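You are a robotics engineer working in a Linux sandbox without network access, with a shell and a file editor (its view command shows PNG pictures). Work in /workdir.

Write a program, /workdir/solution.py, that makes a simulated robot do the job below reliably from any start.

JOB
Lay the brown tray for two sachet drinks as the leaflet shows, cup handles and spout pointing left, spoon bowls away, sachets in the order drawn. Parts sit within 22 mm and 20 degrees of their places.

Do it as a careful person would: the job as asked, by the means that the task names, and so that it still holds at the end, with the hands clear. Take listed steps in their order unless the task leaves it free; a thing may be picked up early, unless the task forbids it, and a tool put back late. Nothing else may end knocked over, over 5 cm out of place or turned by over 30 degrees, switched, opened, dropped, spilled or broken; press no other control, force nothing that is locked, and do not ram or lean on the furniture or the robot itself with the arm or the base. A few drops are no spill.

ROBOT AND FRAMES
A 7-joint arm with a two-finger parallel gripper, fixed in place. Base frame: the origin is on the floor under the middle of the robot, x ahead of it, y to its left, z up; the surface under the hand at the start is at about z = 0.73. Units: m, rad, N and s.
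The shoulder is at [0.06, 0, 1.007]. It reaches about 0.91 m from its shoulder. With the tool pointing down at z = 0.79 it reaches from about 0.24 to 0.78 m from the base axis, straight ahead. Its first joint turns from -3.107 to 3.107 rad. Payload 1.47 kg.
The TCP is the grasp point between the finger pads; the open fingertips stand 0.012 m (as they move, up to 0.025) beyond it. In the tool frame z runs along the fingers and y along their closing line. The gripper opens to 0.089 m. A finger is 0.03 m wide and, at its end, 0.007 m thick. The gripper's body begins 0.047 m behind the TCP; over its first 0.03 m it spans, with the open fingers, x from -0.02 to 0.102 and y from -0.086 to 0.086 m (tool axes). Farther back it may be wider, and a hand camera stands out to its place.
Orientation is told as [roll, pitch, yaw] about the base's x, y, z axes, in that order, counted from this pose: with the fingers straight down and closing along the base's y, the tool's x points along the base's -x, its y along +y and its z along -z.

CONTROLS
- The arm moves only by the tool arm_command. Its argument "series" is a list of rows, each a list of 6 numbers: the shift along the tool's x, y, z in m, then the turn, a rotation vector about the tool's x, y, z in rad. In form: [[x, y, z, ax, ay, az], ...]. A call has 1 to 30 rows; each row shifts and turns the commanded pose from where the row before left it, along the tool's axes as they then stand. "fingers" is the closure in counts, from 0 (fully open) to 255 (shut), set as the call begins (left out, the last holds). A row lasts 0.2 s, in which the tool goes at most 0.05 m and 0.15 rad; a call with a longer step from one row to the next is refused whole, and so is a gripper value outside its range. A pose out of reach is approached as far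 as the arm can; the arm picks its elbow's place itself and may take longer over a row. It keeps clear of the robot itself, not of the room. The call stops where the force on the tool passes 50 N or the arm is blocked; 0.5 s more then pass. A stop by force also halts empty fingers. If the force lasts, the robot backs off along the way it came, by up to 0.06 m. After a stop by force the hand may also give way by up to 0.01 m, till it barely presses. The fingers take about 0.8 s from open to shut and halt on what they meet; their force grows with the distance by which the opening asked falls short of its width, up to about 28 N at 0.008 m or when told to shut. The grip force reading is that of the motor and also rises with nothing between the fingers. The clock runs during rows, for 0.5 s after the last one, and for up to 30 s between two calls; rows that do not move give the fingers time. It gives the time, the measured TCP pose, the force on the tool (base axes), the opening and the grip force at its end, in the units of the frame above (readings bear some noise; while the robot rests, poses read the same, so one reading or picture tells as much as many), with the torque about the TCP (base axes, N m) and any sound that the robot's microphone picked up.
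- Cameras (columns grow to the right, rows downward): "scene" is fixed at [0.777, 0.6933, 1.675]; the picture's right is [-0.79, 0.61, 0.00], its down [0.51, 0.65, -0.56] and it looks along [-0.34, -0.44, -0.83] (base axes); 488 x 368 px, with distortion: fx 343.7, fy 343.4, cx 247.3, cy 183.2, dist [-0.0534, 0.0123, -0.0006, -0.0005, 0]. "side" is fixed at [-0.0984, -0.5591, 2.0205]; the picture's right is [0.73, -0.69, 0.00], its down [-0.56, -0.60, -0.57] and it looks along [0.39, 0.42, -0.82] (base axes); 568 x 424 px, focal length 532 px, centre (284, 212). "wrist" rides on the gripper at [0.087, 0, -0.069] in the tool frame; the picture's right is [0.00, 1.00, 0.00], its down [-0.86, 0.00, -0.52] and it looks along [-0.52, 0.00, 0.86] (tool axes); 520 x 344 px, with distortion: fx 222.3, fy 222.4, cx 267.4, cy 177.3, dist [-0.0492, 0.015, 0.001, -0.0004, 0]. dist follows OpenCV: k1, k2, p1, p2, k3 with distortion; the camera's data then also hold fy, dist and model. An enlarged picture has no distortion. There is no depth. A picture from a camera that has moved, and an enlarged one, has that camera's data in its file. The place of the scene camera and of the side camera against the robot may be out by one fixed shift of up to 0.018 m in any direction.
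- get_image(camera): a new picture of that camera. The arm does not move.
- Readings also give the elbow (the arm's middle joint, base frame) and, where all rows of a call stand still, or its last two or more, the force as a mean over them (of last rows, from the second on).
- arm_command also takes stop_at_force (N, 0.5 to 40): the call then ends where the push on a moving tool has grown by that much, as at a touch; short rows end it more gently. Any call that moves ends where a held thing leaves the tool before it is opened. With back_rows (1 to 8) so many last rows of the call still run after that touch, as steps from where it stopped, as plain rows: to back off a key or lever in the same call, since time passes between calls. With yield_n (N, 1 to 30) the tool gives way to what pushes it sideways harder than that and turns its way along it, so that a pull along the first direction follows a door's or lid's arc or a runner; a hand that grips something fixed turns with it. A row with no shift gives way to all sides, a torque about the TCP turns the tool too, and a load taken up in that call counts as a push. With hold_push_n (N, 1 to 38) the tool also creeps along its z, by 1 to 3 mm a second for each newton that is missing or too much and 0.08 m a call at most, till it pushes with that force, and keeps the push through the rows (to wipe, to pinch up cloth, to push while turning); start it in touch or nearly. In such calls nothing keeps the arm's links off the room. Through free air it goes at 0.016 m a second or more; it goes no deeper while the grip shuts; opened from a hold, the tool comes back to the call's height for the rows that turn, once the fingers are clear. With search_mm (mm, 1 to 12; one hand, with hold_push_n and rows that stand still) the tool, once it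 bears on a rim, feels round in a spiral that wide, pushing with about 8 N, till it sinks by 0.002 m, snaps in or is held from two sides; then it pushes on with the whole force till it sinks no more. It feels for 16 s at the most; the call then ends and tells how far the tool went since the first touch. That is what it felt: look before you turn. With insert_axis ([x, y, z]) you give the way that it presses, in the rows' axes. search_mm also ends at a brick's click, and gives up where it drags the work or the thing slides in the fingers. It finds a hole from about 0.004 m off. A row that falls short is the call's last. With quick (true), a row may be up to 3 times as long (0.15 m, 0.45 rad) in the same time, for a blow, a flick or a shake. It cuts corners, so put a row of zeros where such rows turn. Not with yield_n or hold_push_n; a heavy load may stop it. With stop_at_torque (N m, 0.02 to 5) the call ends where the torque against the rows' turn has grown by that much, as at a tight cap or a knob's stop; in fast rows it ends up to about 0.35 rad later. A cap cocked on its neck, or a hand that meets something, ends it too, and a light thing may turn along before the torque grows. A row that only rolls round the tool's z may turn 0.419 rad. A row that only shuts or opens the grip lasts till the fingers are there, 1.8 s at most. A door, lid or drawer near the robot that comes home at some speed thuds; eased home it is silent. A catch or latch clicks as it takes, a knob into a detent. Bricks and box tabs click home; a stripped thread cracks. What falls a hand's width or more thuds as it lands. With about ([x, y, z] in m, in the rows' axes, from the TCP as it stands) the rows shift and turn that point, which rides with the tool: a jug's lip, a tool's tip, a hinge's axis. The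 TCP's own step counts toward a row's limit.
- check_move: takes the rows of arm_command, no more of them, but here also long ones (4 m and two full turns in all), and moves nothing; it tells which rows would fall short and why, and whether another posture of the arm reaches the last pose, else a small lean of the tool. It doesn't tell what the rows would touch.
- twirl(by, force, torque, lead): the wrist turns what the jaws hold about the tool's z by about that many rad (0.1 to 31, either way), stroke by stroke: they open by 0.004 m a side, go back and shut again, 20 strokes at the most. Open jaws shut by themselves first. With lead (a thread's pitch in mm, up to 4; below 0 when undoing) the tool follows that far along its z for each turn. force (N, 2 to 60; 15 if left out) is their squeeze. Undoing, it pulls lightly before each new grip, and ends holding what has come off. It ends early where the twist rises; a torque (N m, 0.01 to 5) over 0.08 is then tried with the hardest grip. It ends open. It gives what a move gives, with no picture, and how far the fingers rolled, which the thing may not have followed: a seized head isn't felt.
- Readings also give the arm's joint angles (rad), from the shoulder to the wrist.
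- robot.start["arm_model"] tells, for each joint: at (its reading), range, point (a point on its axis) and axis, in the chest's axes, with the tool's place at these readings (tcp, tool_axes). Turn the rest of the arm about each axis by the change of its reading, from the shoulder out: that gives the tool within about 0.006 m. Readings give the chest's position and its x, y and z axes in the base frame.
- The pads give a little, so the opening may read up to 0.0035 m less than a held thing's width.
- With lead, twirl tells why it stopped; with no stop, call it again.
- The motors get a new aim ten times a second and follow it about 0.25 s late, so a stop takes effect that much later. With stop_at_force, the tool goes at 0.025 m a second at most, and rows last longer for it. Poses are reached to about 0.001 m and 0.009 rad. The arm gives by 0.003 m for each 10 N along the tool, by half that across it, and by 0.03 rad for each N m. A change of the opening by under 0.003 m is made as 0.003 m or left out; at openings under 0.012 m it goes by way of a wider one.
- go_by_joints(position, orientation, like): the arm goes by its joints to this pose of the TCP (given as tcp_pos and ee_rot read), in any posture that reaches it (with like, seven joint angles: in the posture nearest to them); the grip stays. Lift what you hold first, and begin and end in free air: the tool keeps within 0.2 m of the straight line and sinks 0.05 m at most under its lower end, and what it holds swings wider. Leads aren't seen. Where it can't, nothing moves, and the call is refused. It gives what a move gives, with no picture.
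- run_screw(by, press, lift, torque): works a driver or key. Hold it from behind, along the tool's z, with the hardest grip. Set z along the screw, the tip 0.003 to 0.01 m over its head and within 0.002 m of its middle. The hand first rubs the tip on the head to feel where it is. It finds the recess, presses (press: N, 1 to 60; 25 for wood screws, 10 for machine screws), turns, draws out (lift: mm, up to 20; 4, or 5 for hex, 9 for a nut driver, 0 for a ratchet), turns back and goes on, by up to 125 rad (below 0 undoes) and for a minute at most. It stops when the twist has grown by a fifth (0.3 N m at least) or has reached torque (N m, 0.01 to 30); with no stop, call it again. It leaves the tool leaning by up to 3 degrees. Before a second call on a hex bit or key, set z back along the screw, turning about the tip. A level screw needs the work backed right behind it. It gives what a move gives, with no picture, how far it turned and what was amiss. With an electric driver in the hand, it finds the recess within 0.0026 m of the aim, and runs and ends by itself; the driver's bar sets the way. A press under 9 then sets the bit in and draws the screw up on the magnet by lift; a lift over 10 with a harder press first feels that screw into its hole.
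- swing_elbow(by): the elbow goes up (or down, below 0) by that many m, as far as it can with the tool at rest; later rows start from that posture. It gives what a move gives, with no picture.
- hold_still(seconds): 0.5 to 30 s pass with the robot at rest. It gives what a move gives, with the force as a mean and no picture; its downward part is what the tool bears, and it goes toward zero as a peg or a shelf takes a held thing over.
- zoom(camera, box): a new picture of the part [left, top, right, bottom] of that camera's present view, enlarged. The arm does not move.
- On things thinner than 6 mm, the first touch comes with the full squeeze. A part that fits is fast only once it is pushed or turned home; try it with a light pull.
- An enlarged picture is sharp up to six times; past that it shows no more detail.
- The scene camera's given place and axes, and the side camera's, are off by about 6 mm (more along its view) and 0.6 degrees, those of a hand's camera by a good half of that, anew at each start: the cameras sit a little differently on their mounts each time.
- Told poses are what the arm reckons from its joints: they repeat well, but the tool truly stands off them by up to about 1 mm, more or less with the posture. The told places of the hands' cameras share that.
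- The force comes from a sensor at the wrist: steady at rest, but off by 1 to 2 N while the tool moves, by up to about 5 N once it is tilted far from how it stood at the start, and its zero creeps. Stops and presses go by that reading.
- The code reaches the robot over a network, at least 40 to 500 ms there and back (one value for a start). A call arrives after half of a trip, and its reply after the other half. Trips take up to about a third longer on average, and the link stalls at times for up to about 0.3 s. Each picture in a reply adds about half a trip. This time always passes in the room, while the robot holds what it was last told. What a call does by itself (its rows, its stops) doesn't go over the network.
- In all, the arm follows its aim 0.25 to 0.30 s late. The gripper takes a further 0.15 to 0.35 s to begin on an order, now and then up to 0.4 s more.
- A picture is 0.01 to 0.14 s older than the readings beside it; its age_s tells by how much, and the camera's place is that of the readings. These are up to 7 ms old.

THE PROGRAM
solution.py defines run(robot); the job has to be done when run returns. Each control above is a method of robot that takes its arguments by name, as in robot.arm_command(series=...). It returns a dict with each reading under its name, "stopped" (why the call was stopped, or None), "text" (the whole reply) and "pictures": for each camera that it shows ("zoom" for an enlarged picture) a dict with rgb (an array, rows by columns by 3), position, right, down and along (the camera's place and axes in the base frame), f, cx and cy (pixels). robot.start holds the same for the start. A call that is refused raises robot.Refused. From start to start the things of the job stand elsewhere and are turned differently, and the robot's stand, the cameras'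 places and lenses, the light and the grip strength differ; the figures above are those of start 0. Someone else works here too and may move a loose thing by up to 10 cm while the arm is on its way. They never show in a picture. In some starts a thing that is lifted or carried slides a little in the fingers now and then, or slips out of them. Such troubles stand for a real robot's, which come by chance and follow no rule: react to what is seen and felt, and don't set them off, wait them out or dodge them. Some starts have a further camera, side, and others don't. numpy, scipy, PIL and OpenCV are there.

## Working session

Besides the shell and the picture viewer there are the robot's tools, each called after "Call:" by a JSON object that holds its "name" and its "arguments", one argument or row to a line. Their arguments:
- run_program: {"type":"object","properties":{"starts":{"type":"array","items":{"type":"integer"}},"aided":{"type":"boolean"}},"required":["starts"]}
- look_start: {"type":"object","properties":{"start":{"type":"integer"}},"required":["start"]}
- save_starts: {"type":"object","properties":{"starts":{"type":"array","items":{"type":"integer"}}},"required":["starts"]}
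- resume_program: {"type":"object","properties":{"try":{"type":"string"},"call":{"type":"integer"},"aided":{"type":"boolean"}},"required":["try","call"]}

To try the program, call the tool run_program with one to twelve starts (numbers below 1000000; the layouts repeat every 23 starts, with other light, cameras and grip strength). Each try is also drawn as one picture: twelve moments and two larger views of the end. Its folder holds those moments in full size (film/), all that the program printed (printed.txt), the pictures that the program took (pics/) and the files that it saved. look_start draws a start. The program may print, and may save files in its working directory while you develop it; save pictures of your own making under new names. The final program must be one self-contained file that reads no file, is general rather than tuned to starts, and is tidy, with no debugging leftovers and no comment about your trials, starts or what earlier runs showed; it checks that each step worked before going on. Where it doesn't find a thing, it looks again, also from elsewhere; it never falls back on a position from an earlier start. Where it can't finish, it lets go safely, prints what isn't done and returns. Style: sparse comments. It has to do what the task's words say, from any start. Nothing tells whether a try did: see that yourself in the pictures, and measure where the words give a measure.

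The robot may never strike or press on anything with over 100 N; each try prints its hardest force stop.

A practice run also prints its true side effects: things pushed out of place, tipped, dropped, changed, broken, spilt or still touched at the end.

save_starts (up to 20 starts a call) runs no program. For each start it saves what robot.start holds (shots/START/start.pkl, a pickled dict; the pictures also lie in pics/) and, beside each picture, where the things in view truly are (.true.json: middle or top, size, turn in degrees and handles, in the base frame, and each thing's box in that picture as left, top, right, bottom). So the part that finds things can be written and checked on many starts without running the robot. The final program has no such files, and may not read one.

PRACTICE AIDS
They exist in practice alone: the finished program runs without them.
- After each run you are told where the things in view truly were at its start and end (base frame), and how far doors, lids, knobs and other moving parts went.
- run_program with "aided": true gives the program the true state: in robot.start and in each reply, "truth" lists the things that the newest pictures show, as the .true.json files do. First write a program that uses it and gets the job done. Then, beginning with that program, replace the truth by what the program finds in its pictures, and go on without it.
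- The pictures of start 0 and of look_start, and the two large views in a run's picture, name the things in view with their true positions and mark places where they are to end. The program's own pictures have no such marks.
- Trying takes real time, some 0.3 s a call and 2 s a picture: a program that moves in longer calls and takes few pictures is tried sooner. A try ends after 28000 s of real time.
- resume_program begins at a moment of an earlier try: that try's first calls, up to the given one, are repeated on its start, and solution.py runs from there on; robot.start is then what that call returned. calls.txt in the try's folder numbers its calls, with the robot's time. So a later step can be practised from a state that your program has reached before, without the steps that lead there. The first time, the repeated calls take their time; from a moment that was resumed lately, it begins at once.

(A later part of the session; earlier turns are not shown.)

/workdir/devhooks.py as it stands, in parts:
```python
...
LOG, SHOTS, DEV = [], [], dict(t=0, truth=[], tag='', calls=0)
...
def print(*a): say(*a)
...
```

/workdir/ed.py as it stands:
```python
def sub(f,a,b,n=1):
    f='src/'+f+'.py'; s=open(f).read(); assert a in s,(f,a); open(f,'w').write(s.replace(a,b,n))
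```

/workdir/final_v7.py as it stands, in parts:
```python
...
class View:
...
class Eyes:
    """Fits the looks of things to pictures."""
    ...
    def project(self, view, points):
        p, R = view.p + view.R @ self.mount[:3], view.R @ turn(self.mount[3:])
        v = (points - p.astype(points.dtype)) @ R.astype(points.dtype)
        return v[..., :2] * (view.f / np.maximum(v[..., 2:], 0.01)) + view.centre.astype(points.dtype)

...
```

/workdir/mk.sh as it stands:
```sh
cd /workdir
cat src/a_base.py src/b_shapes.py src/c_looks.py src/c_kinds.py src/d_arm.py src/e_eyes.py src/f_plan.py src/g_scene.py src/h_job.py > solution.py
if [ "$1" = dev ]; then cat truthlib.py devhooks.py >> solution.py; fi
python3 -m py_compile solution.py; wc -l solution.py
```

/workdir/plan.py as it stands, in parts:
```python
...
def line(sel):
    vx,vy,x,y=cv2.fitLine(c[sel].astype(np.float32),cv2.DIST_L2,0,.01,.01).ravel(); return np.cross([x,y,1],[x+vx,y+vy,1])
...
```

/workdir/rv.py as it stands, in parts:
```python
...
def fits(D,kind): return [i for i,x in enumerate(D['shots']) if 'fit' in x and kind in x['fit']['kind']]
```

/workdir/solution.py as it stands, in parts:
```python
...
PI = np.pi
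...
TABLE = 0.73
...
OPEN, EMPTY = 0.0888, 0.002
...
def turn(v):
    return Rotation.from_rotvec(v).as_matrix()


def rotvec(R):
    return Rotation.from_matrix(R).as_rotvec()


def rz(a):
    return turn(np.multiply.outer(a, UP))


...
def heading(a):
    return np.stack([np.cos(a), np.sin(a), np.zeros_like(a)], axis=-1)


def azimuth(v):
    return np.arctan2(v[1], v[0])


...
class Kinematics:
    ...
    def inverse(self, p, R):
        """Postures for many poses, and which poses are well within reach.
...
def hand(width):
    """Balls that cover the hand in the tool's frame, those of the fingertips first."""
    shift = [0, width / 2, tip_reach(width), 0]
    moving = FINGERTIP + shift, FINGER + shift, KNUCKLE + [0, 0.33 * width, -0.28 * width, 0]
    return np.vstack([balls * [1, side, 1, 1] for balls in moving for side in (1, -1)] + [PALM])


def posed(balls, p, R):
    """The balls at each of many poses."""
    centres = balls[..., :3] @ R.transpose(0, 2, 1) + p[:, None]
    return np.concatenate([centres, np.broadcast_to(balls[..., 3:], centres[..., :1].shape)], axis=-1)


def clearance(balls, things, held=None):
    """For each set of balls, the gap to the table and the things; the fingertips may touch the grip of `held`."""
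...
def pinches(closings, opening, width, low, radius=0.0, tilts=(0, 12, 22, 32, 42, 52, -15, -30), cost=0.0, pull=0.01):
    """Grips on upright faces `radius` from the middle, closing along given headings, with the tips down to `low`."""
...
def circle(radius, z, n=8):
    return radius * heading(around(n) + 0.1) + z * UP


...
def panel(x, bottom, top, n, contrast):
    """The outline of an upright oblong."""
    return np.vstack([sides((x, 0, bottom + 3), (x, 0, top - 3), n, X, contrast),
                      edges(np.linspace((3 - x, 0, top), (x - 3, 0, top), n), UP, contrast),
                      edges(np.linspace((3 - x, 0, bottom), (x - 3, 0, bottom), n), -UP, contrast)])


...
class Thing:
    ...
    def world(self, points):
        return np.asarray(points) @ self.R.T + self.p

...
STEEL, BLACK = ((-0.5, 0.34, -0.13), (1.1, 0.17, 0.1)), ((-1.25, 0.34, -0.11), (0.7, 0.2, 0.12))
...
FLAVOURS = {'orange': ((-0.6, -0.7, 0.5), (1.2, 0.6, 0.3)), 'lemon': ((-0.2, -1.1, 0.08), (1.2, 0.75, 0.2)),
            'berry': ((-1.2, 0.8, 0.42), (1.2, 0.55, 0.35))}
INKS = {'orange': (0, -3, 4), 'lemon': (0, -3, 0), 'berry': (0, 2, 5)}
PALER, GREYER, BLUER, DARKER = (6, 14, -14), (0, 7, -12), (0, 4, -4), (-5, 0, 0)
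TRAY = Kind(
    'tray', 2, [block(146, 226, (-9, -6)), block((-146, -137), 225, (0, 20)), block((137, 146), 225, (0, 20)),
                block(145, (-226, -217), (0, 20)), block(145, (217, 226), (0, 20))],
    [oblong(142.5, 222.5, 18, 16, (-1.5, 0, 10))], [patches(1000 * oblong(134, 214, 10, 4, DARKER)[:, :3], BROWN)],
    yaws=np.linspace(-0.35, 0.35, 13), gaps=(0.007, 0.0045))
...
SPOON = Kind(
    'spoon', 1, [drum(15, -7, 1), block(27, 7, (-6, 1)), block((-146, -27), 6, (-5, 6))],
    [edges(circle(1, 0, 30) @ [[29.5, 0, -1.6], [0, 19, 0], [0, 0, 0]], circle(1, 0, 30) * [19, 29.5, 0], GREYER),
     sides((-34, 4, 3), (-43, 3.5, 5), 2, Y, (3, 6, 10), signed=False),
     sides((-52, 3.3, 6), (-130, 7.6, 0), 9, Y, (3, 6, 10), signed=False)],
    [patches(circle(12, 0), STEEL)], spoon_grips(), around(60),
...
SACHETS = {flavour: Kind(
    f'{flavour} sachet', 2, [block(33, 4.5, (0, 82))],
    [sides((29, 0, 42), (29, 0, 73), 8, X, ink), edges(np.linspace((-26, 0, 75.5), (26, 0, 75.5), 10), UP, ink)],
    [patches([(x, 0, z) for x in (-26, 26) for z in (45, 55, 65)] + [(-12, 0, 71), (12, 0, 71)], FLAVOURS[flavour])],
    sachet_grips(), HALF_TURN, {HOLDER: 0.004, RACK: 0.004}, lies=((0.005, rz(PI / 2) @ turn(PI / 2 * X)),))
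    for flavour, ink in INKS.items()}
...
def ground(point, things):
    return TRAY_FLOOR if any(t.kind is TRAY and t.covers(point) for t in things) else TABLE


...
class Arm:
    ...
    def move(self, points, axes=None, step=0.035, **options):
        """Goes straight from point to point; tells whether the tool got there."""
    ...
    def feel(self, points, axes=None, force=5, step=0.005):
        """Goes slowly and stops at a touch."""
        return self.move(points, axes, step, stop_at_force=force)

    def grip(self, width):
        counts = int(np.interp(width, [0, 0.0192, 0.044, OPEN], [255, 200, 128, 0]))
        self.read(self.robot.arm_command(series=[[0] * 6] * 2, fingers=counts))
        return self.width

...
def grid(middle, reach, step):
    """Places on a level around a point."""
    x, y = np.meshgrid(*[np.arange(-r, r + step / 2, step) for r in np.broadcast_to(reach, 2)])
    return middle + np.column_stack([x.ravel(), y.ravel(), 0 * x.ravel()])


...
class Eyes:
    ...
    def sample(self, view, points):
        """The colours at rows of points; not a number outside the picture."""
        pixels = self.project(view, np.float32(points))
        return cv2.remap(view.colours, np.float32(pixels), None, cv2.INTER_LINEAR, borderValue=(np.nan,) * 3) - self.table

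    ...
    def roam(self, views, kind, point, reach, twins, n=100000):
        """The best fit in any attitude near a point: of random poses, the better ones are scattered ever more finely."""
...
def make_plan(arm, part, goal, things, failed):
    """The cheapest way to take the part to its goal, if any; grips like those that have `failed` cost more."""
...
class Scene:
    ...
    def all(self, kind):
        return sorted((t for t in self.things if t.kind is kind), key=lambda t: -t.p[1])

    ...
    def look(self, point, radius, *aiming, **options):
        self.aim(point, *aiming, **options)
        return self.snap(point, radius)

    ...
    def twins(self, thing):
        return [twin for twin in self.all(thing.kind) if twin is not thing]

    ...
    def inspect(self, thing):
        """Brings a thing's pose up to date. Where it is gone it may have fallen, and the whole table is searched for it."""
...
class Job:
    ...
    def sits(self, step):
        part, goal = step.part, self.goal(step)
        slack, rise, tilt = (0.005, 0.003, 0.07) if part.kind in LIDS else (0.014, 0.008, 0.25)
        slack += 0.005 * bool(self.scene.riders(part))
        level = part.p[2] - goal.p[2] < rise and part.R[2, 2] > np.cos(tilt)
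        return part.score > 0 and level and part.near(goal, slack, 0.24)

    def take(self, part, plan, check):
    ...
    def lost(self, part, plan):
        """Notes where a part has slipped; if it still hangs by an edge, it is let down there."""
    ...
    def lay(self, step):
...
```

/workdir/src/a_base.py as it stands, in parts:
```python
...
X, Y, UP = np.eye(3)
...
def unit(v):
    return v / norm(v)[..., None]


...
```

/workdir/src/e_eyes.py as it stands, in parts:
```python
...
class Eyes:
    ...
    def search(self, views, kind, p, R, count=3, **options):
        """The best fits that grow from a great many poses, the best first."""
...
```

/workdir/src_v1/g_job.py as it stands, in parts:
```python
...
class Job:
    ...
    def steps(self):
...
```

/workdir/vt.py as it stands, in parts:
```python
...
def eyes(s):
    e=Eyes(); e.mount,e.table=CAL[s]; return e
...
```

View /workdir/v_a.png

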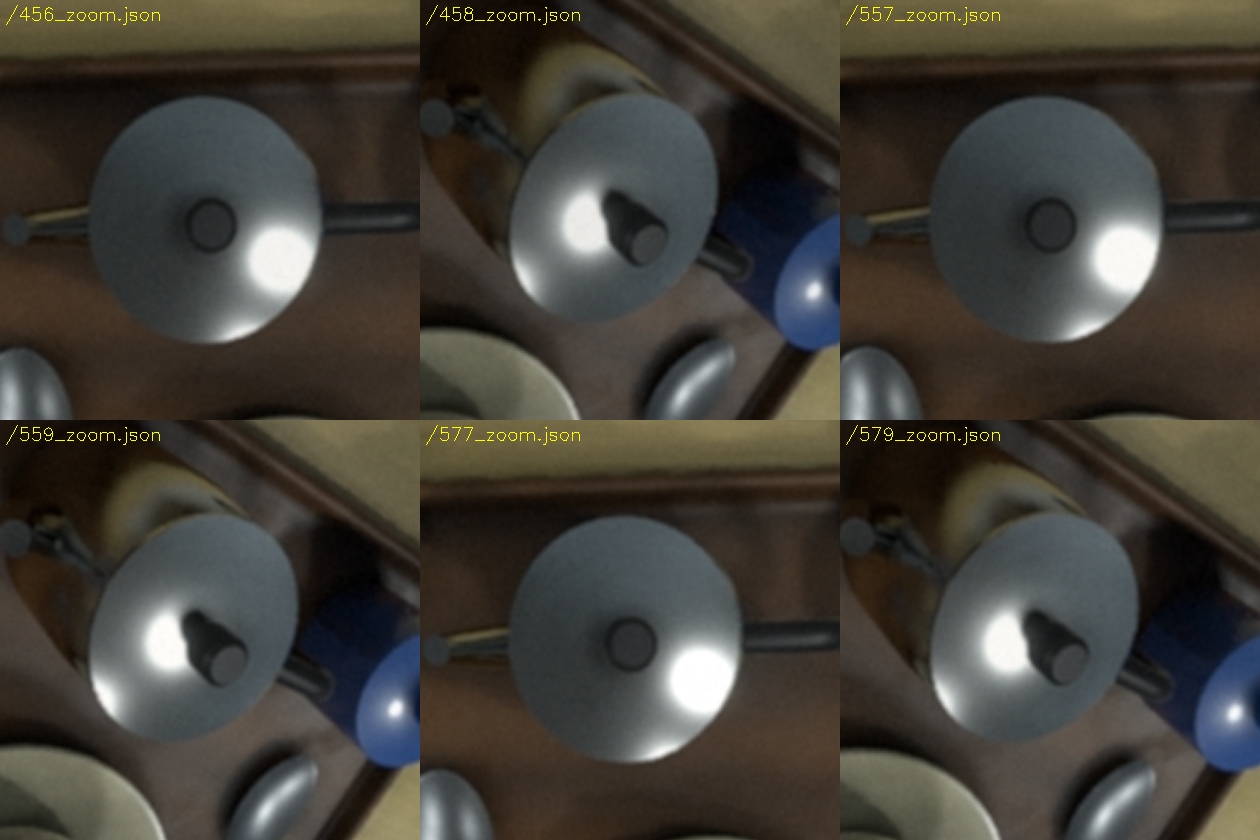

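View /workdir/v_b.png

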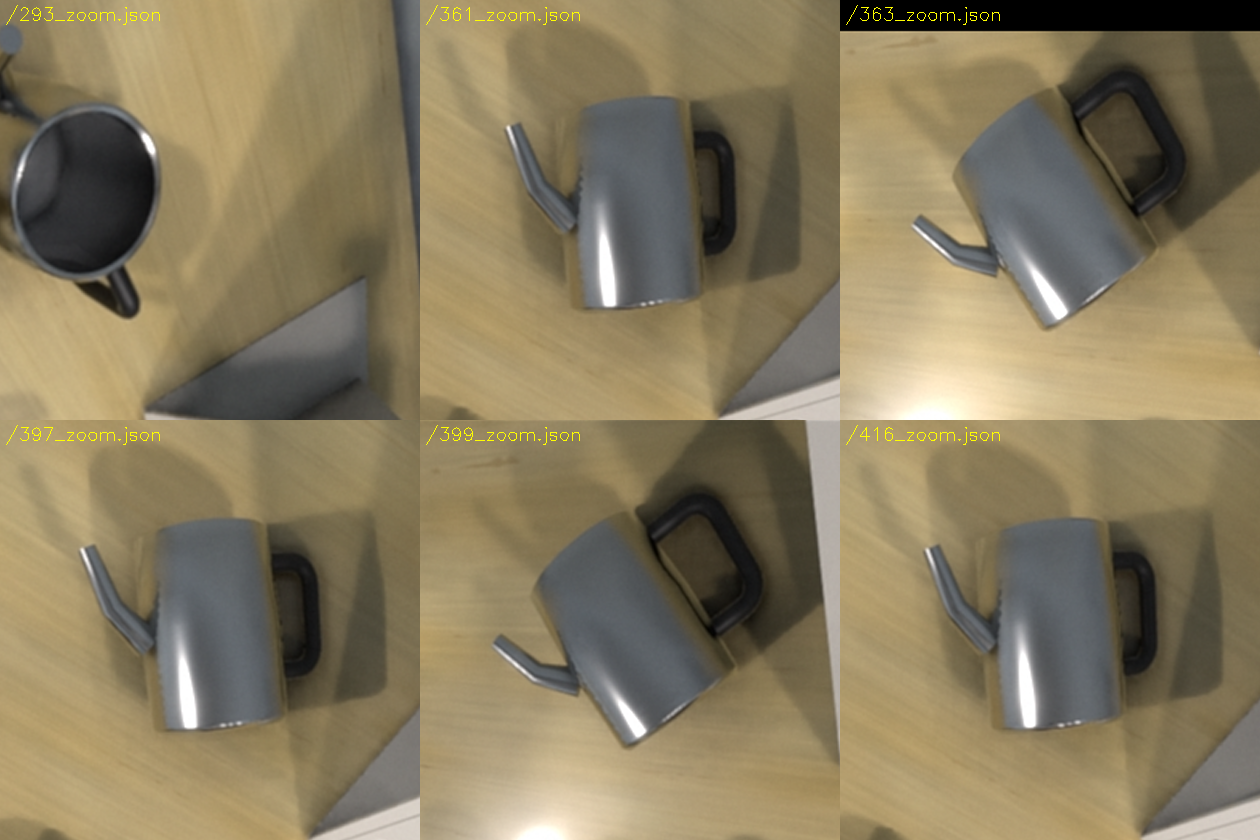

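```bash
cd /workdir && sed -n 255,285p runs/054_start807/calls.txt; echo; cat runs/0{2[5-9],3[0-9],4[0-3],50,54}_start*/printed.txt | grep -E "slipped" | sort | uniq -c | sort -rn; cat drops.py; grep -h -A12 "LAY pot$" runs/041_start305/log.txt | head -24 | cut -c1-200
```

```text
255 425.3 s go_by_joints
256 425.4 s zoom
257 428.1 s arm_command
258 429.6 s go_by_joints
259 433.4 s arm_command
260 433.4 s zoom
261 435.7 s arm_command
262 437.1 s arm_command
263 439.6 s arm_command
264 442.1 s arm_command
265 443.5 s arm_command
266 445.4 s go_by_joints
267 445.5 s zoom
268 447.1 s go_by_joints
269 447.2 s zoom
270 449.2 s go_by_joints
271 449.3 s zoom
272 450.8 s go_by_joints
273 450.9 s zoom
274 457.5 s go_by_joints
275 457.5 s zoom
276 459.1 s go_by_joints
277 459.1 s zoom
278 466.4 s go_by_joints
279 466.4 s zoom
280 467.7 s go_by_joints
281 467.8 s zoom
282 469.3 s go_by_joints
283 469.4 s zoom
284 473.5 s go_by_joints
285 473.6 s zoom

      6 left saucer: it slipped in the fingers
      4 right spoon: it slipped in the fingers
      4 right saucer: it slipped in the fingers
      4 pot lid: it slipped in the fingers
      4 left spoon: it slipped in the fingers
      2 rack: it slipped in the fingers
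      1 sugar lid: it slipped in the fingers
      1 sugar bowl: it slipped in the fingers
      1 right spoon: it slipped out of the fingers
      1 right saucer: it slipped out of the fingers
      1 pot: it slipped in the fingers
      1 left saucer: it slipped out of the fingers
      1 it slipped in the fingers [0.28945435 0.33753173 0.73      ]
      1 berry sachet: it slipped in the fingers


# dev only: lets chosen parts go on their way, so that the recovery can be practised
NAMES = {'pot': 'hot water pot', 'rack': 'sachet rack'}
DROP = dict(rng=None)
_bring = Job.bring
def bring(self, part, plan, goal):
    if DROP['rng'] is None:
        DROP['rng'] = np.random.default_rng(int(np.asarray(self.robot.start['pictures']['wrist']['rgb'], dtype=np.int64).sum()))
    name, rng, arm = DEV['tag'], DROP['rng'], self.arm
    key = next((k for k in POOL if k in name and ('lid' in k) == ('lid' in name)), None)
    if goal.fallen or part.fallen and DROP.get(name) or key is None or rng.random() > POOL[key] or DROP.get(name): return _bring(self, part, plan, goal)
    DROP[name] = 1
    points, axes = plan.carry; n = 1 if rng.random() < PTOP else int(rng.integers(2, len(points) - 1))
    arm.move([plan.pull, points[0]], [plan.R, axes[0]], step=0.015)
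    if n > 1: arm.move(points[1:n], axes[1:n])
    arm.move(points[n - 1:n + 2], axes[n - 1:n + 2], fingers=int(np.interp(min(OPEN, plan.grip.width + 0.02), [0, 0.0192, 0.044, OPEN], [255, 200, 128, 0])))
    try: self.lost(part, plan)
    except Trouble: pass
    guess = part.p; self.scene.look(guess, 0.25, 0.4)
    ts = [t for t in SHOTS[-1]['truth'] if t['name'] == NAMES.get(part.kind.name, part.kind.name) and 'centre' in t]
    t = min(ts, key=lambda t: norm(np.array(t['centre']) - guess)) if ts else {}
    say('DROP[%d]' % (len(SHOTS) - 1), name, n, 'at', np.array(t.get('centre', [0, 0, 0])) * 1e3, 'tilt', t.get('tilt'))
    raise Trouble('dropped')
Job.bring = bring
_lay2 = Job.lay
def lay2(self, step):
    try: _lay2(self, step)
    except Trouble as e:
        if 'nowhere' in str(e): step.tries += 12
        if 'no way' in str(e): step.tries += 4
        if str(e) != 'dropped': raise
Job.lay = lay2
_steps = Job.list_steps
Job.list_steps = lambda self: _steps(self)[:NSTEPS]
_say = say
def say(*a): (log if str(a[0]).startswith(('  fit', 'SWEEP', '   sound')) else _say)(*a)
 411 #247 LAY pot
 415 #251   fit[93] tray 0.47 at [420.1  94.8 730. ] moved [-1.  -1.5  0. ] yaw 1 tilt 0  cpu 0.2
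 420 #255   fit[95] pot 0.55 at [698.6 490.8 730. ] moved [-0.1 -0.6  0. ] yaw 39 tilt 0  cpu 0.3
 420 #255    plan[5] tilt 22 open 89 cost 0.4 skew 0.0 h 0.88 cpu 0.3
 431 #260    shut 69.0
 443 #265    set [ 0.1  0.2 -0.3] w 69.0
 449 #271   fit[98] pot 0.45 at [510.3  52.5 735. ] moved [1.  0.7 0. ] yaw 91 tilt 0  cpu 0.3
 449 #271    end pot [1.  0.7 0. ] yaw 1 tilt 0 True
 449 #271 LAY rack
 454 #275   fit[100] tray 0.45 at [421.1  94.1 730. ] moved [ 0.  -2.3  0. ] yaw 1 tilt 0  cpu 0.2
 460 #279   fit[102] rack 0.64 at [ 456.9 -367.2  730. ] moved [-0.1 -0.1  0. ] yaw 14 tilt 0  cpu 0.7
 460 #279    plan[6] tilt 0 open 89 cost 0.0 skew 0.0 h 0.85 cpu 0.3
 472 #284    shut 74.1
```

```bash
cd /workdir && python3 - <<'E'
import glob,re,numpy as np,collections
D=collections.defaultdict(list)
for f in sorted(glob.glob('runs/0[345]*_start*/log.txt')):
    name=None;st=''
    for l in open(f):
        m=re.search(r'LAY (.*)',l)
        if m: name=m.group(1);st=''
        if 'stopped' in l: st='stop'
        m=re.search(r' set \[(.*)\] w ([\d.]+)',l)
        if m and name and 'lid' in name: cur=[name,np.array(m.group(1).split(),float),st,f[5:17]]; D[name].append(cur)
        m=re.search(r'end (.* lid) \[(.*)\] yaw .* tilt (\d+) (\w+)',l)
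        if m and D[m.group(1)] and len(D[m.group(1)][-1])==4: D[m.group(1)][-1]+= [m.group(2),m.group(3),m.group(4)]
for k,v in D.items():
    z=np.array([x[1][2] for x in v]); print(k,len(v),np.percentile(z,[0,5,25,50,75,95,100]),sum(x[2]=='stop' for x in v))
    for x in sorted(v,key=lambda x:-x[1][2])[:8]: print('  ',x)
    print([x for x in v if x[-1]=='False'])
E
```

```text
sugar lid 86 [-0.8   -0.4   -0.1    0.3    0.5    1.075  4.   ] 2
   ['sugar lid', array([-0.2, -0.3,  4. ]), 'stop', '038_start609', '-0.4  0.   0. ', '0', 'True']
   ['sugar lid', array([0.5, 0.1, 3.4]), 'stop', '047_start711', '0.6 0.5 0. ', '0', 'True']
   ['sugar lid', array([ 0.2, -0.6,  1.2]), '', '043_start709', '0.9 0.3 0. ', '0', 'True']
   ['sugar lid', array([ 0.1, -0.4,  1.1]), '', '038_start601', ' 0.  -0.2  0. ', '0', 'True']
   ['sugar lid', array([-0.2, -0.4,  1.1]), '', '039_start620', '-0.9 -0.3  0. ', '0', 'True']
   ['sugar lid', array([ 0.4, -0.4,  1. ]), '', '039_start617', ' 0.5 -0.3  0. ', '0', 'True']
   ['sugar lid', array([ 0.3, -0.8,  0.9]), '', '038_start610', '-0.3 -0.7  0. ', '0', 'True']
   ['sugar lid', array([0.1, 0.3, 0.9]), '', '041_start604', '0.7 1.2 0. ', '0', 'True']
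[]
pot lid 95 [-15.7   -5.5   -0.2    0.2    0.5    3.64   7.2 ] 6
   ['pot lid', array([0.1, 0.3, 7.2]), 'stop', '042_start443', '1.8 0.1 0. ', '0', 'True']
   ['pot lid', array([0.1, 0.2, 7.2]), 'stop', '043_start701', '-0.5  0.3  0. ', '0', 'True']
   ['pot lid', array([0.3, 0.1, 6.5]), 'stop', '041_start15/', ' 0.9 -0.5  0. ', '0', 'True']
   ['pot lid', array([-0.4, -0.5,  4.2]), 'stop', '040_start619', '1.3 1.  0. ', '0', 'True']
   ['pot lid', array([ 0.7, -0.6,  4.2]), 'stop', '043_start705', '1.1 0.2 0. ', '0', 'True']
   ['pot lid', array([0.7, 0.2, 3.4]), '', '041_start0/l', '0.8 1.2 0. ', '0', 'True']
   ['pot lid', array([1.3, 0.6, 3.3]), '', '040_start633', '0.  1.7 0. ', '0', 'True']
   ['pot lid', array([0.6, 0.9, 2. ]), '', '050_start714', '1.5 1.2 0. ', '0', 'True']
[]
```

```bash
cd /workdir && cat truthlib.py; cat rv.py | head -40; cat tmove.py | head -60; cat dry.py | head -80
```

```text
def from_truth(t):
    x=_ft(t)
    if x: x.tilt=t.get('tilt')
    return x
def _ft(t):
    n=t['name']; c=np.array(t['centre'],float); yaw=np.radians(t.get('yaw',0)); 
    if 'foot_top_z' not in t: return None
    foot=np.r_[c[:2],t['foot_top_z'][0]]
    if n=='spoon':
        e=np.radians(t['tilt']); 
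        if t['tilt']<15: e=0.03
        d=heading(yaw); sg=1 if t['tilt']<90 else -1; el=e if sg>0 else PI-e
        ax=d*np.cos(el)+UP*np.sin(el); nn=sg*(-d*np.sin(el)+UP*np.cos(el))
        return Thing(SPOON,c+0.057*ax+0.002*nn,np.column_stack([ax,np.cross(nn,ax),nn]))
    if n=='serving tray': return Thing(TRAY,foot,rz(yaw+PI/2))
    if n=='leaflet': return Thing(LEAFLET,foot-0.0965*heading(yaw+PI/2),rz(yaw+PI/2))
    if n=='cup': return Thing(CUP,foot-0.0135*heading(yaw),rz(yaw))
    if n=='hot water pot': return Thing(POT,foot-0.0043*heading(yaw),rz(yaw+PI))
    if n.endswith(' sachet') and n.split()[0] in SACHETS:
        s=Thing(SACHETS[n.split()[0]],foot,rz(yaw)); s.flavour=n.split()[0]; return s
    k={'saucer':SAUCER,'sachet rack':RACK,'pot lid':POT_LID,'sugar lid':BOWL_LID,'sugar bowl':BOWL,'spoon pot':BEAKER}.get(n)
    return Thing(k,foot,rz(yaw)) if k else None
exec(open('vt.py').read())
import warnings; warnings.simplefilter('ignore')
KINDS={k.name:k for k in (TRAY,LEAFLET,BEAKER,HOLDER,SPOON,SAUCER,CUP,POT,POT_LID,BOWL,BOWL_LID,RACK,*SACHETS.values())}
def run_(name):
    f=sorted(glob.glob(f'runs/{name}/shots.pkl'))[-1]; D=pickle.load(open(f,'rb'))
    return D
def pic(x):
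    p=dict(x['pic']); p['rgb']=cv2.imdecode(p.pop('jpg'),1)[...,::-1].copy(); return p
def state(D,i):
    f=D['shots'][i]['fit']; sc=Scene.__new__(Scene); sc.eyes=Eyes(); sc.eyes.mount,sc.eyes.table=f['mount'],f['table']
    sc.things=[Thing(KINDS[n],p,R) for n,p,R in f['things']]; th=sc.things[f['me']]
    vs=[View(pic(x)) for x in D['shots'][i-1:i+1]]
    tr=[t for x in D['shots'][i-1:i+1] for t in truths(x) if t.kind is th.kind]; tr=min(tr,key=lambda t:norm(t.p-f['fit'][0])) if tr else None
    return sc,vs,th,Thing(th.kind,*f['guess']),Thing(th.kind,*f['fit']),tr
def draw(D,i,th=None,both=True):
    sc,vs,_,g,f,tr=state(D,i); out=[]; th=th or f
    for x,v in zip(D['shots'][i-1:i+1],vs):
        im=pic(x)['rgb']; im=np.uint8(255*(im/max(1,np.percentile(im,99.5))).clip(0,1)**0.8)
        for u in sc.eyes.project(v,th.world(th.kind.edges[:,:3])):
            if np.abs(u).max()<2000: cv2.circle(im,(int(round(u[0])),int(round(u[1]))),1,(0,255,0),-1)
        out.append(im)
    return out
def show(items,cols=2,w=520,name='pics/m1.png'):
    ims=[]
    for n,i in items: ims+=draw(run_(n),i)
    sheet(ims,cols,name,w)
def fits(D,kind): return [i for i,x in enumerate(D['shots']) if 'fit' in x and kind in x['fit']['kind']]
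exec(open('dry.py').read().split("if __name__=='__main__':\n  for k")[0])
N=int(os.environ.get('N',3)); rng=np.random.default_rng(int(os.environ.get('SEED',0)))
def foot(t): return np.vstack([s.balls() for s in t.kind.solids])
def free(part,things,margin):
    b=foot(part); b[:,:3]=part.world(b[:,:3])
    for t in things:
        if t is part: continue
        loc=t.local(b[:,:3])
        if t.kind is TRAY:
            if (block(146,226,(0,200)).distance(loc)-b[:,3]).min()<margin: return False
        elif min((s.distance(loc)-b[:,3]).min() for s in t.kind.solids)<margin: return False
    return 0.24<part.p[0]<0.86
bad=[]
for k in map(int,sys.argv[1:]):
    job=job_of(k); things=job.scene.things; job.spots=[t.p+0.005*UP*(t.kind is TRAY) for t in things if t.kind in(TRAY,SAUCER,CUP)]; n=0; t0=time.time()
    for i,step in enumerate(job.steps[:11]):
        part=step.part; goal=job.goal(step); p0=part.p
        if part.kind is not SPOON:
            for _ in range(N):
                for _ in range(50):
                    part.p=p0+rng.uniform(0.05,0.1)*heading(rng.uniform(0,2*PI))
                    if free(part,things,0.008): break
                else: continue
                n+=1; p=make_plan(job.arm,part,goal,things,[])
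                if not p:
                    step.troubles=3
                    try: p2,g=job.route(step,[]); res='stopover'
                    except Trouble: res='NO WAY'
                    step.troubles=0
                    print('  ',k,step.name,(p0[:2]*1e3).round(),'->',(part.p[:2]*1e3).round(),'r %.0f'%(1e3*np.hypot(*part.p[:2])),'yaw %.0f'%np.degrees(part.yaw),res,flush=True)
                    bad.append((k,i,[(t.kind.name,t.p,t.R) for t in things],things.index(part)))
        part.p,part.R=goal.p,goal.R
    print(k,n,'%.0fs'%(time.time()-t0),flush=True)
pickle.dump(bad,open('data/bad_%s.pkl'%sys.argv[1],'wb'))
exec(open('rv.py').read()); exec(open('src/h_job.py').read())
import re
class Fake:
    def __init__(s,st): s.start=st
def lay_states():
    out={}
    for d in sorted(glob.glob('runs/01[89]*')+glob.glob('runs/02[123]*')):
        s=int(re.search(r'start(\d+)',d)[1])
        if s%23 in out or not os.path.exists(d+'/shots.pkl'): continue
        D=pickle.load(open(d+'/shots.pkl','rb'))
        if D['plans']: out[s%23]=(s,D['start'],D['plans'][0])
    return out
if not os.path.exists('data/lay.pkl'): pickle.dump(lay_states(),open('data/lay.pkl','wb'))
LAY=pickle.load(open('data/lay.pkl','rb'))
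def job_of(k):
    s,st,pl=LAY[k]; job=Job.__new__(Job); job.arm=Arm(Fake(st)); sc=job.scene=Scene.__new__(Scene); sc.arm=job.arm
    sc.things=[Thing(KINDS[n],p.copy(),R.copy(),1.0) for n,p,R in pl['things']]; sc.read_leaflet=lambda:('orange','lemon','berry')
    job.steps=job.list_steps(); return job
if __name__=='__main__':
  for k in (map(int,sys.argv[1:]) if sys.argv[1:] else sorted(LAY)):
    job=job_of(k); out=[]; t0=time.time()
    for step in job.steps[:14 if os.environ.get("ALL") else 7]:
        goal=job.goal(step); part=step.part
        try:
            p=make_plan(job.arm,part,goal,job.scene.things,[])
            if not p: raise Trouble
            job.arm.q=p.posture
            gap2=clearance(posed(hand(p.grip.release),*p.lower),[t for t in job.scene.things if t is not part]).min()
            out.append(f"{step.name[:1]}{part.kind.name[:3]}:c{p.grip.cost:.1f},g{gap2*1e3:.0f},h{(p.carry[0][0,2]-TABLE)*100:.0f}")
        except Trouble as e: out.append(f'**{step.name}**')
        part.p,part.R=goal.p,goal.R
    print(k,'%.0fs'%(time.time()-t0),' '.join(out),flush=True)
```

```bash
cd /workdir && cat > potprof.py <<'E'
import json,numpy as np,cv2
from final_v7 import *
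def load(run,n):
    j=json.load(open(f'runs/{run}/pics/{n}_zoom.json')); j=j.get('camera',j); j['rgb']=cv2.imread(f'runs/{run}/pics/{n}_zoom.png')[...,::-1]; return j
if __name__=='__main__':
    pics=[load('054_start807',n) for n in (361,363)]; E=Eyes(); V=[View(p) for p in pics]
    # top-down rectification at axis height
    ims=[]
    for p,v in zip(pics,V):
        g=np.stack(np.meshgrid(np.arange(-100,100,0.4),np.arange(-100,100,0.4)),-1)/1000
        P=np.dstack([0.727-g[...,1],0.41-g[...,0],np.full(g.shape[:2],0.765)])
        ims.append(cv2.remap(np.ascontiguousarray(p['rgb'][...,::-1]),np.float32(E.project(v,P)),None,cv2.INTER_CUBIC))
    cv2.imwrite('v_a.png',np.hstack(ims))
E
python3 potprof.py
```

```text
(no output)
```

View /workdir/v_a.png

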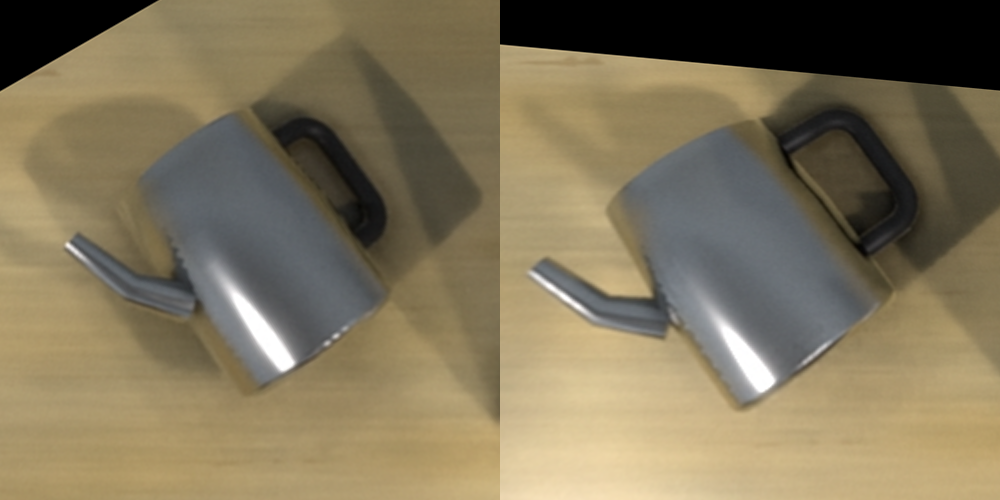

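```bash
cd /workdir && cat > potprof2.py <<'E'
from potprof import *
np.set_printoptions(precision=1,suppress=True)
pics=[load('054_start807',n) for n in (361,363)]; E=Eyes(); V=[View(p) for p in pics]
A=[(73,242),(128,288),(190,303),(313,128),(377,212)]; B=[(39,268),(97,310),(165,320),(345,120),(406,200)]
def pt(u): return np.array([0.727-(u[1]-250)*4e-4,0.41-(u[0]-250)*4e-4,0.765])
P=[]
for a,b in zip(A,B):
    M=0;r=0
    for v,u in zip(V,(a,b)):
        d=unit(pt(u)-v.p); Q=np.eye(3)-np.outer(d,d); M=M+Q; r=r+Q@v.p
    P.append(np.linalg.solve(M,r))
P=np.array(P); print(P*1e3)
c=P.mean(0); n=np.linalg.svd(P-c)[2][2]; n*=np.sign(n[2]); print('normal',n*100,'roll',np.degrees(np.arccos(n[2])))
best=None
ims=[]
z=unit(np.cross(n,UP)); z*=np.sign(z@(P[0]-P[2])); x=np.cross(n,z); x*=np.sign(x[2]); 
g=np.stack(np.meshgrid(np.arange(-100,100,0.33333),np.arange(120,-30,-0.33333)),-1)/1000
# origin: on the plane at axis height
o=c+x*(0.765-c[2])/x[2]; o=o-0.06*z
for p,v in zip(pics,V):
    W=o+g[...,:1]*x+g[...,1:]*z
    im=cv2.remap(np.ascontiguousarray(p['rgb'][...,::-1]),np.float32(E.project(v,W)),None,cv2.INTER_CUBIC)
    for k in range(-100,100,10): cv2.line(im,(3*(k+100),0),(3*(k+100),449),(255,255,255) if k%50==0 else (200,120,0),1) if k%50==0 else cv2.line(im,(3*(k+100),0),(3*(k+100),8),(255,255,255),1)
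    for k in range(-30,120,10): cv2.line(im,(0,3*(120-k)),(599 if k%50==0 else 8,3*(120-k)),(255,255,255),1)
    ims.append(im)
print('local',(P-o)@np.column_stack([x,z])*1e3,'o',o*1e3,'x',x*100,'z',z*100)
cv2.imwrite('v_a.png',np.hstack(ims))
E
python3 potprof2.py
```

```text
[[726.3 474.7 794.8]
 [710.  455.2 791.9]
 [704.9 432.7 787.1]
 [780.8 381.4 735.9]
 [745.1 354.2 736.4]]
normal [ 32.9 -36.6  87.1] roll 29.47516037188082
local [[ 60.9  91.5]
 [ 56.3  66.4]
 [ 42.4  47.5]
 [-60.1  69.7]
 [-56.7  24.9]] o [693.8 374.  765. ] x [-58.2  64.7  49.2] z [74.3 66.9 -0. ]
```

View /workdir/v_a.png

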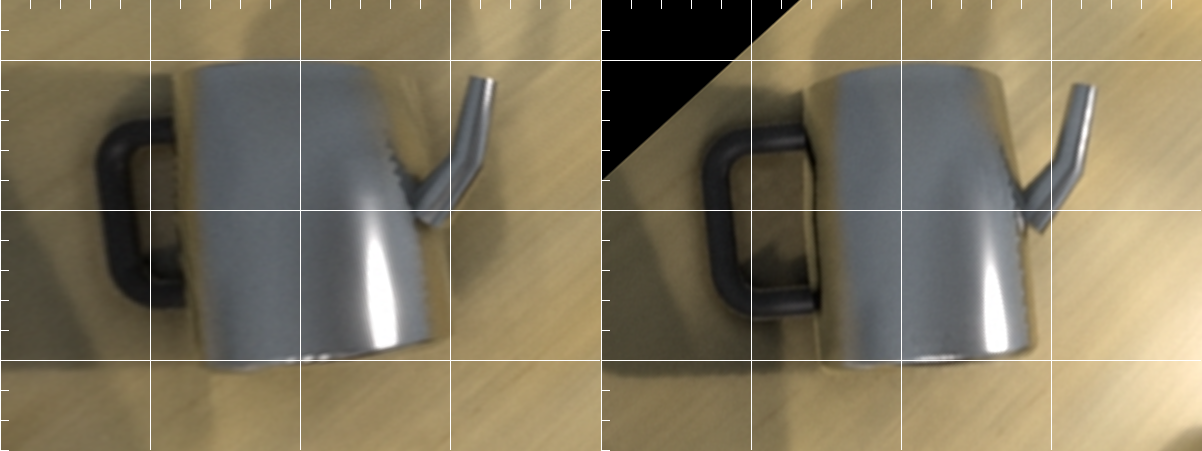

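```bash
cd /workdir && cat vt.py | head -30 && python3 - <<'E'
from ed import sub
sub('c_looks','''def patches(points, colour):''','''def rod(start, end, radius, n, up, contrast, **options):
    """The outline of a rod as seen from `up`."""
    points, across = np.linspace(start, end, n), unit(np.cross(np.subtract(end, start), up))
    return np.vstack([edges(points + radius * way, way, contrast, **options) for way in (across, -across)])


def patches(points, colour):''')
sub('c_kinds','''KNOB_GRIPS = pinches''','''POT_ON_SIDE = turn(-0.48 * Y) @ turn(np.outer([1, -1], PI / 2 * X))
KNOB_GRIPS = pinches''')
sub('c_kinds','''0.069, 0.073, cost=0.5))''','''0.069, 0.073, cost=0.5)
    + pinches((45, 60, 120, 135), OPEN, 0.069, 0.008, tilts=(70, 90, 105, 120, 135), cost=6, pull=0),
    lies=((0, np.eye(3)), *((0.035, R) for R in POT_ON_SIDE)))''')
sub('c_kinds','''# Out of its slot, a sachet shows its whole print and the white label near its top.
FALLEN = {kind: replace(
    kind, edges=[panel(29, 5, 77, 12, INKS[flavour]), panel(24, 44.5, 58.5, 4, np.negative(INKS[flavour]))],
    patches=[patches([(x, 0, z) for x in (-21, 21) for z in (11, 21, 31, 39, 64, 71)], FLAVOURS[flavour])],
    rests=(1.57 * X, 1.1 * X, 0.5 * X)) for flavour, kind in SACHETS.items()}
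''','''

def fallen_sachet(flavour):
    """Out of its slot, a sachet shows its whole print and the white label near its top."""
    return replace(
        SACHETS[flavour], edges=[panel(29, 5, 77, 12, INKS[flavour]), panel(24, 44.5, 58.5, 4, np.negative(INKS[flavour]))],
        patches=[patches([(x, 0, z) for x in (-21, 21) for z in (11, 21, 31, 39, 64, 71)], FLAVOURS[flavour])],
        rests=(1.57 * X, 1.1 * X, 0.5 * X))


def fallen_pot(R):
    """On its side, the pot shows its handle, its spout and the upper part of its ends."""
    up, arc = R[2], heading(azimuth(R[2]) + np.linspace(-0.7, 0.7, 8))
    bars = ((-67, 0, 32), (-67, 0, 68), 5, 7), ((-44, 0, 78), (-59, 0, 78), 5, 3), ((-44, 0, 23), (-59, 0, 23), 5, 3)
    spout = ((41, 0, 49), (50, 0, 60), 5, 3), ((53, 0, 66), (57, 0, 83), 4, 4)
    return replace(
        POT, edges=[*(rod(*bar, up, (-4, 6, -8)) for bar in bars), *(rod(*piece, up, GREYER) for piece in spout),
                    edges(35 * arc, -UP, (3, 6, 10), signed=False), edges(32.5 * arc + 92 * UP, UP, (3, 6, 10), signed=False)],
        patches=[patches([33 * way + z * UP for way in arc[[2, 5]] for z in (15, 35, 55, 75)], STEEL),
                 patches([(-67, 0, 35), (-67, 0, 50), (-67, 0, 65), (-52, 0, 78), (-52, 0, 23)], BLACK)],
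        rests=(rotvec(R),))


FALLEN = {POT: [POT, *map(fallen_pot, POT_ON_SIDE)], **{kind: [fallen_sachet(flavour)] for flavour, kind in SACHETS.items()}}
''')
sub('f_plan','if kind is SPOON or kind in FALLEN:','if kind is SPOON or kind in SACHETS.values():')
sub('h_job','        if kind in FALLEN:\n','        if kind in SACHETS.values():\n')
sub('g_scene','''        if thing.fallen:
            fits.append(self.eyes.roam(views, FALLEN.get(thing.kind, thing.kind), middle, reach, self.twins(thing)))
            fits[-1].score -= 0.08 * (thing.kind not in FALLEN)
''','''        for guise in FALLEN.get(thing.kind, [thing.kind]) if thing.fallen else ():
            fits.append(self.eyes.roam(views, guise, middle, reach, self.twins(thing)))
            fits[-1].score -= 0.08 * (guise is thing.kind)
''')
sub('g_scene','''Spoons and sachets show too little from there."""
        if part.kind is SPOON or part.kind in SACHETS.values():''','''Spoons, sachets and toppled things show too little from there."""
        if part.kind is SPOON or part.kind in SACHETS.values() or part.R[2, 2] < 0.5:''')
E
sh mk.sh; cat > potfit.py <<'E'
import json,sys,time,numpy as np,cv2
from solution import *
np.set_printoptions(precision=1,suppress=True)
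def load(run,n):
    j=json.load(open(f'runs/{run}/pics/{n}_zoom.json')); j=j.get('camera',j); j['rgb']=cv2.imread(f'runs/{run}/pics/{n}_zoom.png')[...,::-1]; return j
pics=[load('054_start807',n) for n in (361,363)]; E=Eyes(); V=[View(p) for p in pics]
bare=grid([0.7,0.53,TABLE],0.02,0.01); E.table=np.nanmedian(E.sample(V[0],bare[None])[0],axis=0); print(E.table)
ims=[]
for g in FALLEN[POT]:
    t0=time.time(); f=E.roam(V,g,np.array([0.70,0.45,0.73]),0.12,[]); print('%.2f'%f.score,f.p*1e3,f.world([0,0,0.046])*1e3,f.R[2]*100,'%.1fs'%(time.time()-t0))
    row=[]
    for p,v in zip(pics,V):
        im=cv2.resize(np.ascontiguousarray(p['rgb'][...,::-1]),None,fx=1.2,fy=1.2)
        for u in E.project(v,f.world(g.edges[:,:3])): cv2.circle(im,tuple(np.int32(u*1.2)),1,(0,255,0),-1)
        row.append(im)
    ims.append(np.hstack(row))
cv2.imwrite('v_a.png',np.vstack(ims[1:]))
E
OMP_NUM_THREADS=1 python3 potfit.py
```

```text
import sys,os,time,glob
from sh import *
for f in ('a_base','b_shapes','c_looks','c_kinds','d_arm','e_eyes','f_plan','g_scene'): exec(open(f'src/{f}.py').read())
exec(open('truthlib.py').read())
np.set_printoptions(precision=2,suppress=True,linewidth=190)
ALL=[100,101,103,104,106,108,109,110,113]
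def truths(x): return [t for t in (from_truth(t) for t in x['truth'] if 'centre' in t) if t and abs(t.p[1])<0.75]
def tablecol(e,d):
    g=np.array([[x,y,TABLE] for x in np.arange(0.3,0.8,0.01) for y in np.arange(-0.5,0.5,0.01) if abs(y)>0.25])
    e.table=np.zeros(3,np.float32)
    e.table=np.nanmedian(np.vstack([e.sample(View(x['pic']),g[None])[0] for x in d[:5]]),axis=0)
CAL=pickle.load(open('data/cal.pkl','rb'))
def eyes(s):
    e=Eyes(); e.mount,e.table=CAL[s]; return e
def ontray(t,ts):
    tr=[x for x in ts if x.kind is TRAY]
    return bool(tr) and (np.abs(tr[0].local(t.p))[:2]<[0.145,0.225]).all()
def rect(e,x,P):
    v=View(x['pic']); p,R=e.camera(v); q=(P-p)@R; uv=(q[...,:2]/q[...,2:]*v.f+v.centre).astype(np.float32)
    return cv2.remap(x['pic']['rgb'],uv,None,cv2.INTER_CUBIC)
def loadg(s):
    d=pickle.load(open(f'data/g{s}.pkl','rb')); return d['shots']
def spins(n,span=2*PI): return turn(np.outer(np.arange(n)*span/n,UP))
def alltruth(d):
    out=[]
    for x in d[:14]:
        for t in truths(x):
            if not any(t.kind is u.kind and norm(t.p-u.p)<0.01 for u in out): out.append(t)
    m=np.mean([t.p for t in out if 'sachet' in t.kind.name],0); out.append(Thing(HOLDER,np.r_[m[:2],TABLE],rz(PI/2)))
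    return out
1269 solution.py
[ 5.1 -0.3  0.1]
0.15 [778.1 388.7 727.2] [759.3 395.3 768.7] [38.1 20.2 90.2] 4.2s
0.49 [687.9 381.4 768.6] [724.7 409.1 768.1] [51. 86. -1.] 3.2s
0.37 [764.8 438.6 776.2] [728.6 411.1 768.9] [ 51.5 -84.2 -15.8] 3.1s
```

View /workdir/v_a.png

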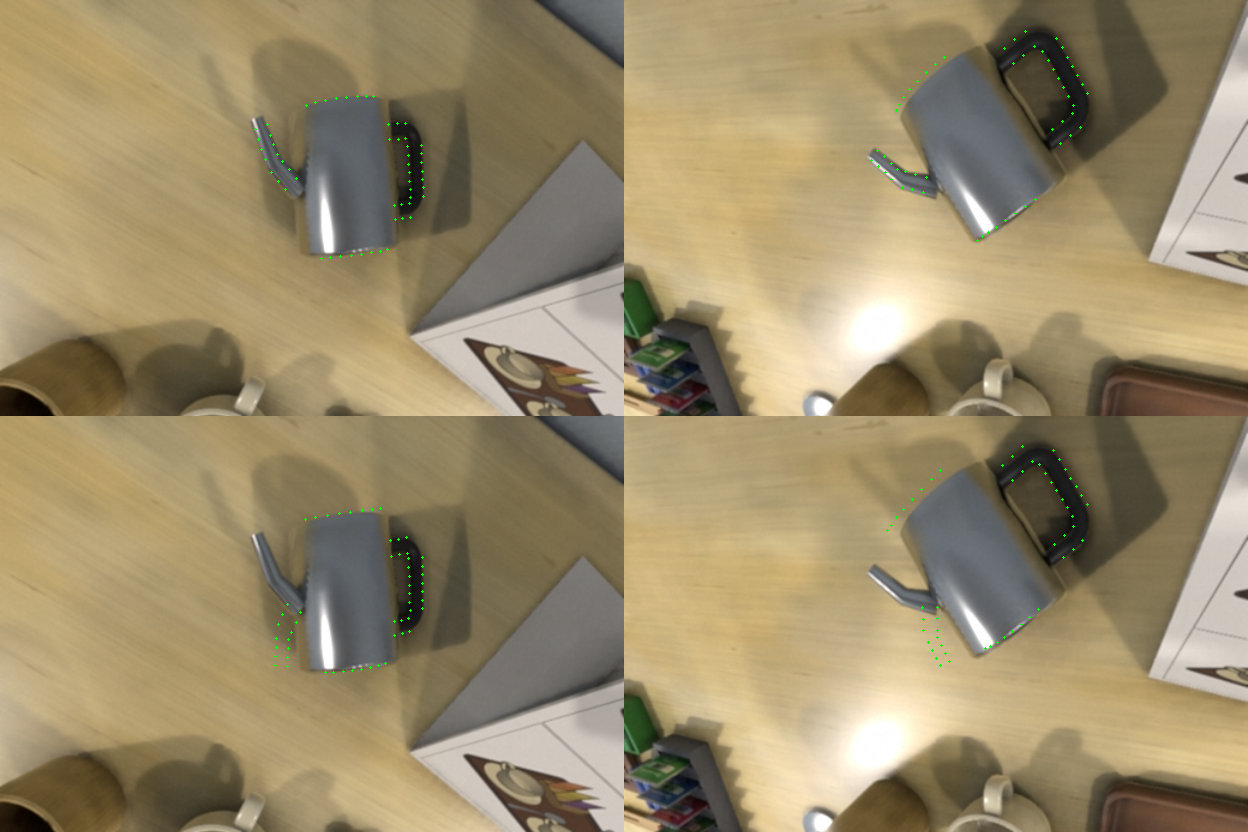

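```bash
cd /workdir && cat > topple.py <<'E'


# dev only: topples the pot, so that the recovery can be practised
TOP = dict(rng=None, left=ROUNDS, round=0)
def topple(job, step):
    rng, arm, sc, part = TOP['rng'], job.arm, job.scene, step.part
    sc.inspect(part); tray = sc.all(TRAY)[0]; others = [t for t in sc.things if t is not part]
    for _ in range(300):
        p = np.array([rng.uniform(0.5, 0.72), tray.p[1] + rng.uniform(0.05, 0.45), 0]); p[2] = ground(p, sc.things)
        b = np.array([[*(p + 0.06 * UP), 0.05]])
        if clearance(b[None], [t for t in others if t.kind is not TRAY])[0] < 0.0: continue
        g = Thing(POT, p + 0.015 * UP, rz(rng.uniform(0, 2 * PI)))
        if plan := make_plan(arm, part, g, sc.things, []): break
    job.take(part, plan, False)
    points, axes = plan.carry
    arm.move([plan.pull, points[0]], [plan.R, axes[0]], step=0.015); arm.move(points[1:], axes[1:])
    arm.feel([plan.lower[0][-1] + 0.01 * UP], plan.lower[1][-1:])
    options = [arm.R @ turn(a * Y) for a in rng.permutation([0.85, -0.85])]
    ok = [arm.model.inverse(arm.p[None], R[None])[1][0] and clearance(posed(hand(OPEN), arm.p[None], R[None]), others)[0] > 0 for R in options]
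    arm.feel([arm.p], [options[int(np.argmax(ok))]], force=10)
    arm.grip(OPEN)
    arm.width = 0.0
    try: job.lost(part, plan)
    except Trouble: pass
    guess = part.p; sc.look(guess, 0.25, 0.4)
    ts = [t for t in SHOTS[-1]['truth'] if t['name'] == 'hot water pot']
    say('TOPPLE[%d]' % (len(SHOTS) - 1), ts[0] if ts and not TOP['round'] else ts and (np.array(ts[0]['centre']) * 1e3, ts[0].get('tilt'), ts[0].get('yaw')))
    TOP['round'] += 1
def finish(self):
    TOP['rng'] = np.random.default_rng(int(np.asarray(self.robot.start['pictures']['wrist']['rgb'], dtype=np.int64).sum()))
    pot = next(s for s in self.steps if s.name == 'pot'); self.steps = [s for s in self.steps[:6] if s is pot or FULL]
    for step in self.steps[:-1]:
        for _ in range(4):
            with suppress(Trouble):
                if not self.sits(step): self.lay(step)
    for _ in range(ROUNDS):
        DEV['tag'] = 'pot'; topple(self, pot); pot.troubles, pot.failures = 0, []
        for i in range(7):
            try: self.lay(pot)
            except Trouble as e:
                pot.troubles += 1; say('  pot:', e)
                if 'nowhere' in str(e) or 'no way' in str(e): break
            if self.sits(pot): break
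        say('RESULT', self.sits(pot), i + 1)
        if not self.sits(pot): break
Job.finish = finish
def err(f):
    ts = [t for t in SHOTS[-1]['truth'] if t['name'] == 'hot water pot' and 'centre' in t]
    if f.kind.name != 'pot' or not ts: return 0, ''
    return 0, 'err %s truetilt %s yaw %s' % ((f.world([-0.0043, 0, 0.046]) - ts[0]['centre']) * 1e3, ts[0].get('tilt'), ts[0].get('yaw'))
_say = say
def say(*a): (log if str(a[0]).startswith(('  fit', 'SWEEP', '   sound')) else _say)(*a)
E
cat > mkt.sh <<'E'
# usage: sh mkt.sh ROUNDS FULL
sh mk.sh dev >/dev/null; echo "ROUNDS, FULL = $1, $2" >> solution.py; cat topple.py >> solution.py; python3 -m py_compile solution.py
E
python3 - <<'E'
from ed import sub
sub('c_kinds',"spout = ((41, 0, 49), (50, 0, 60), 5, 3), ((53, 0, 66), (57, 0, 83), 4, 4)","spout = ((41, 0, 49), (50, 0, 60), 5, 5), ((53, 0, 66), (57, 0, 83), 4, 7)")
E
sh mkt.sh 4 False
```

```text
(no output)
```

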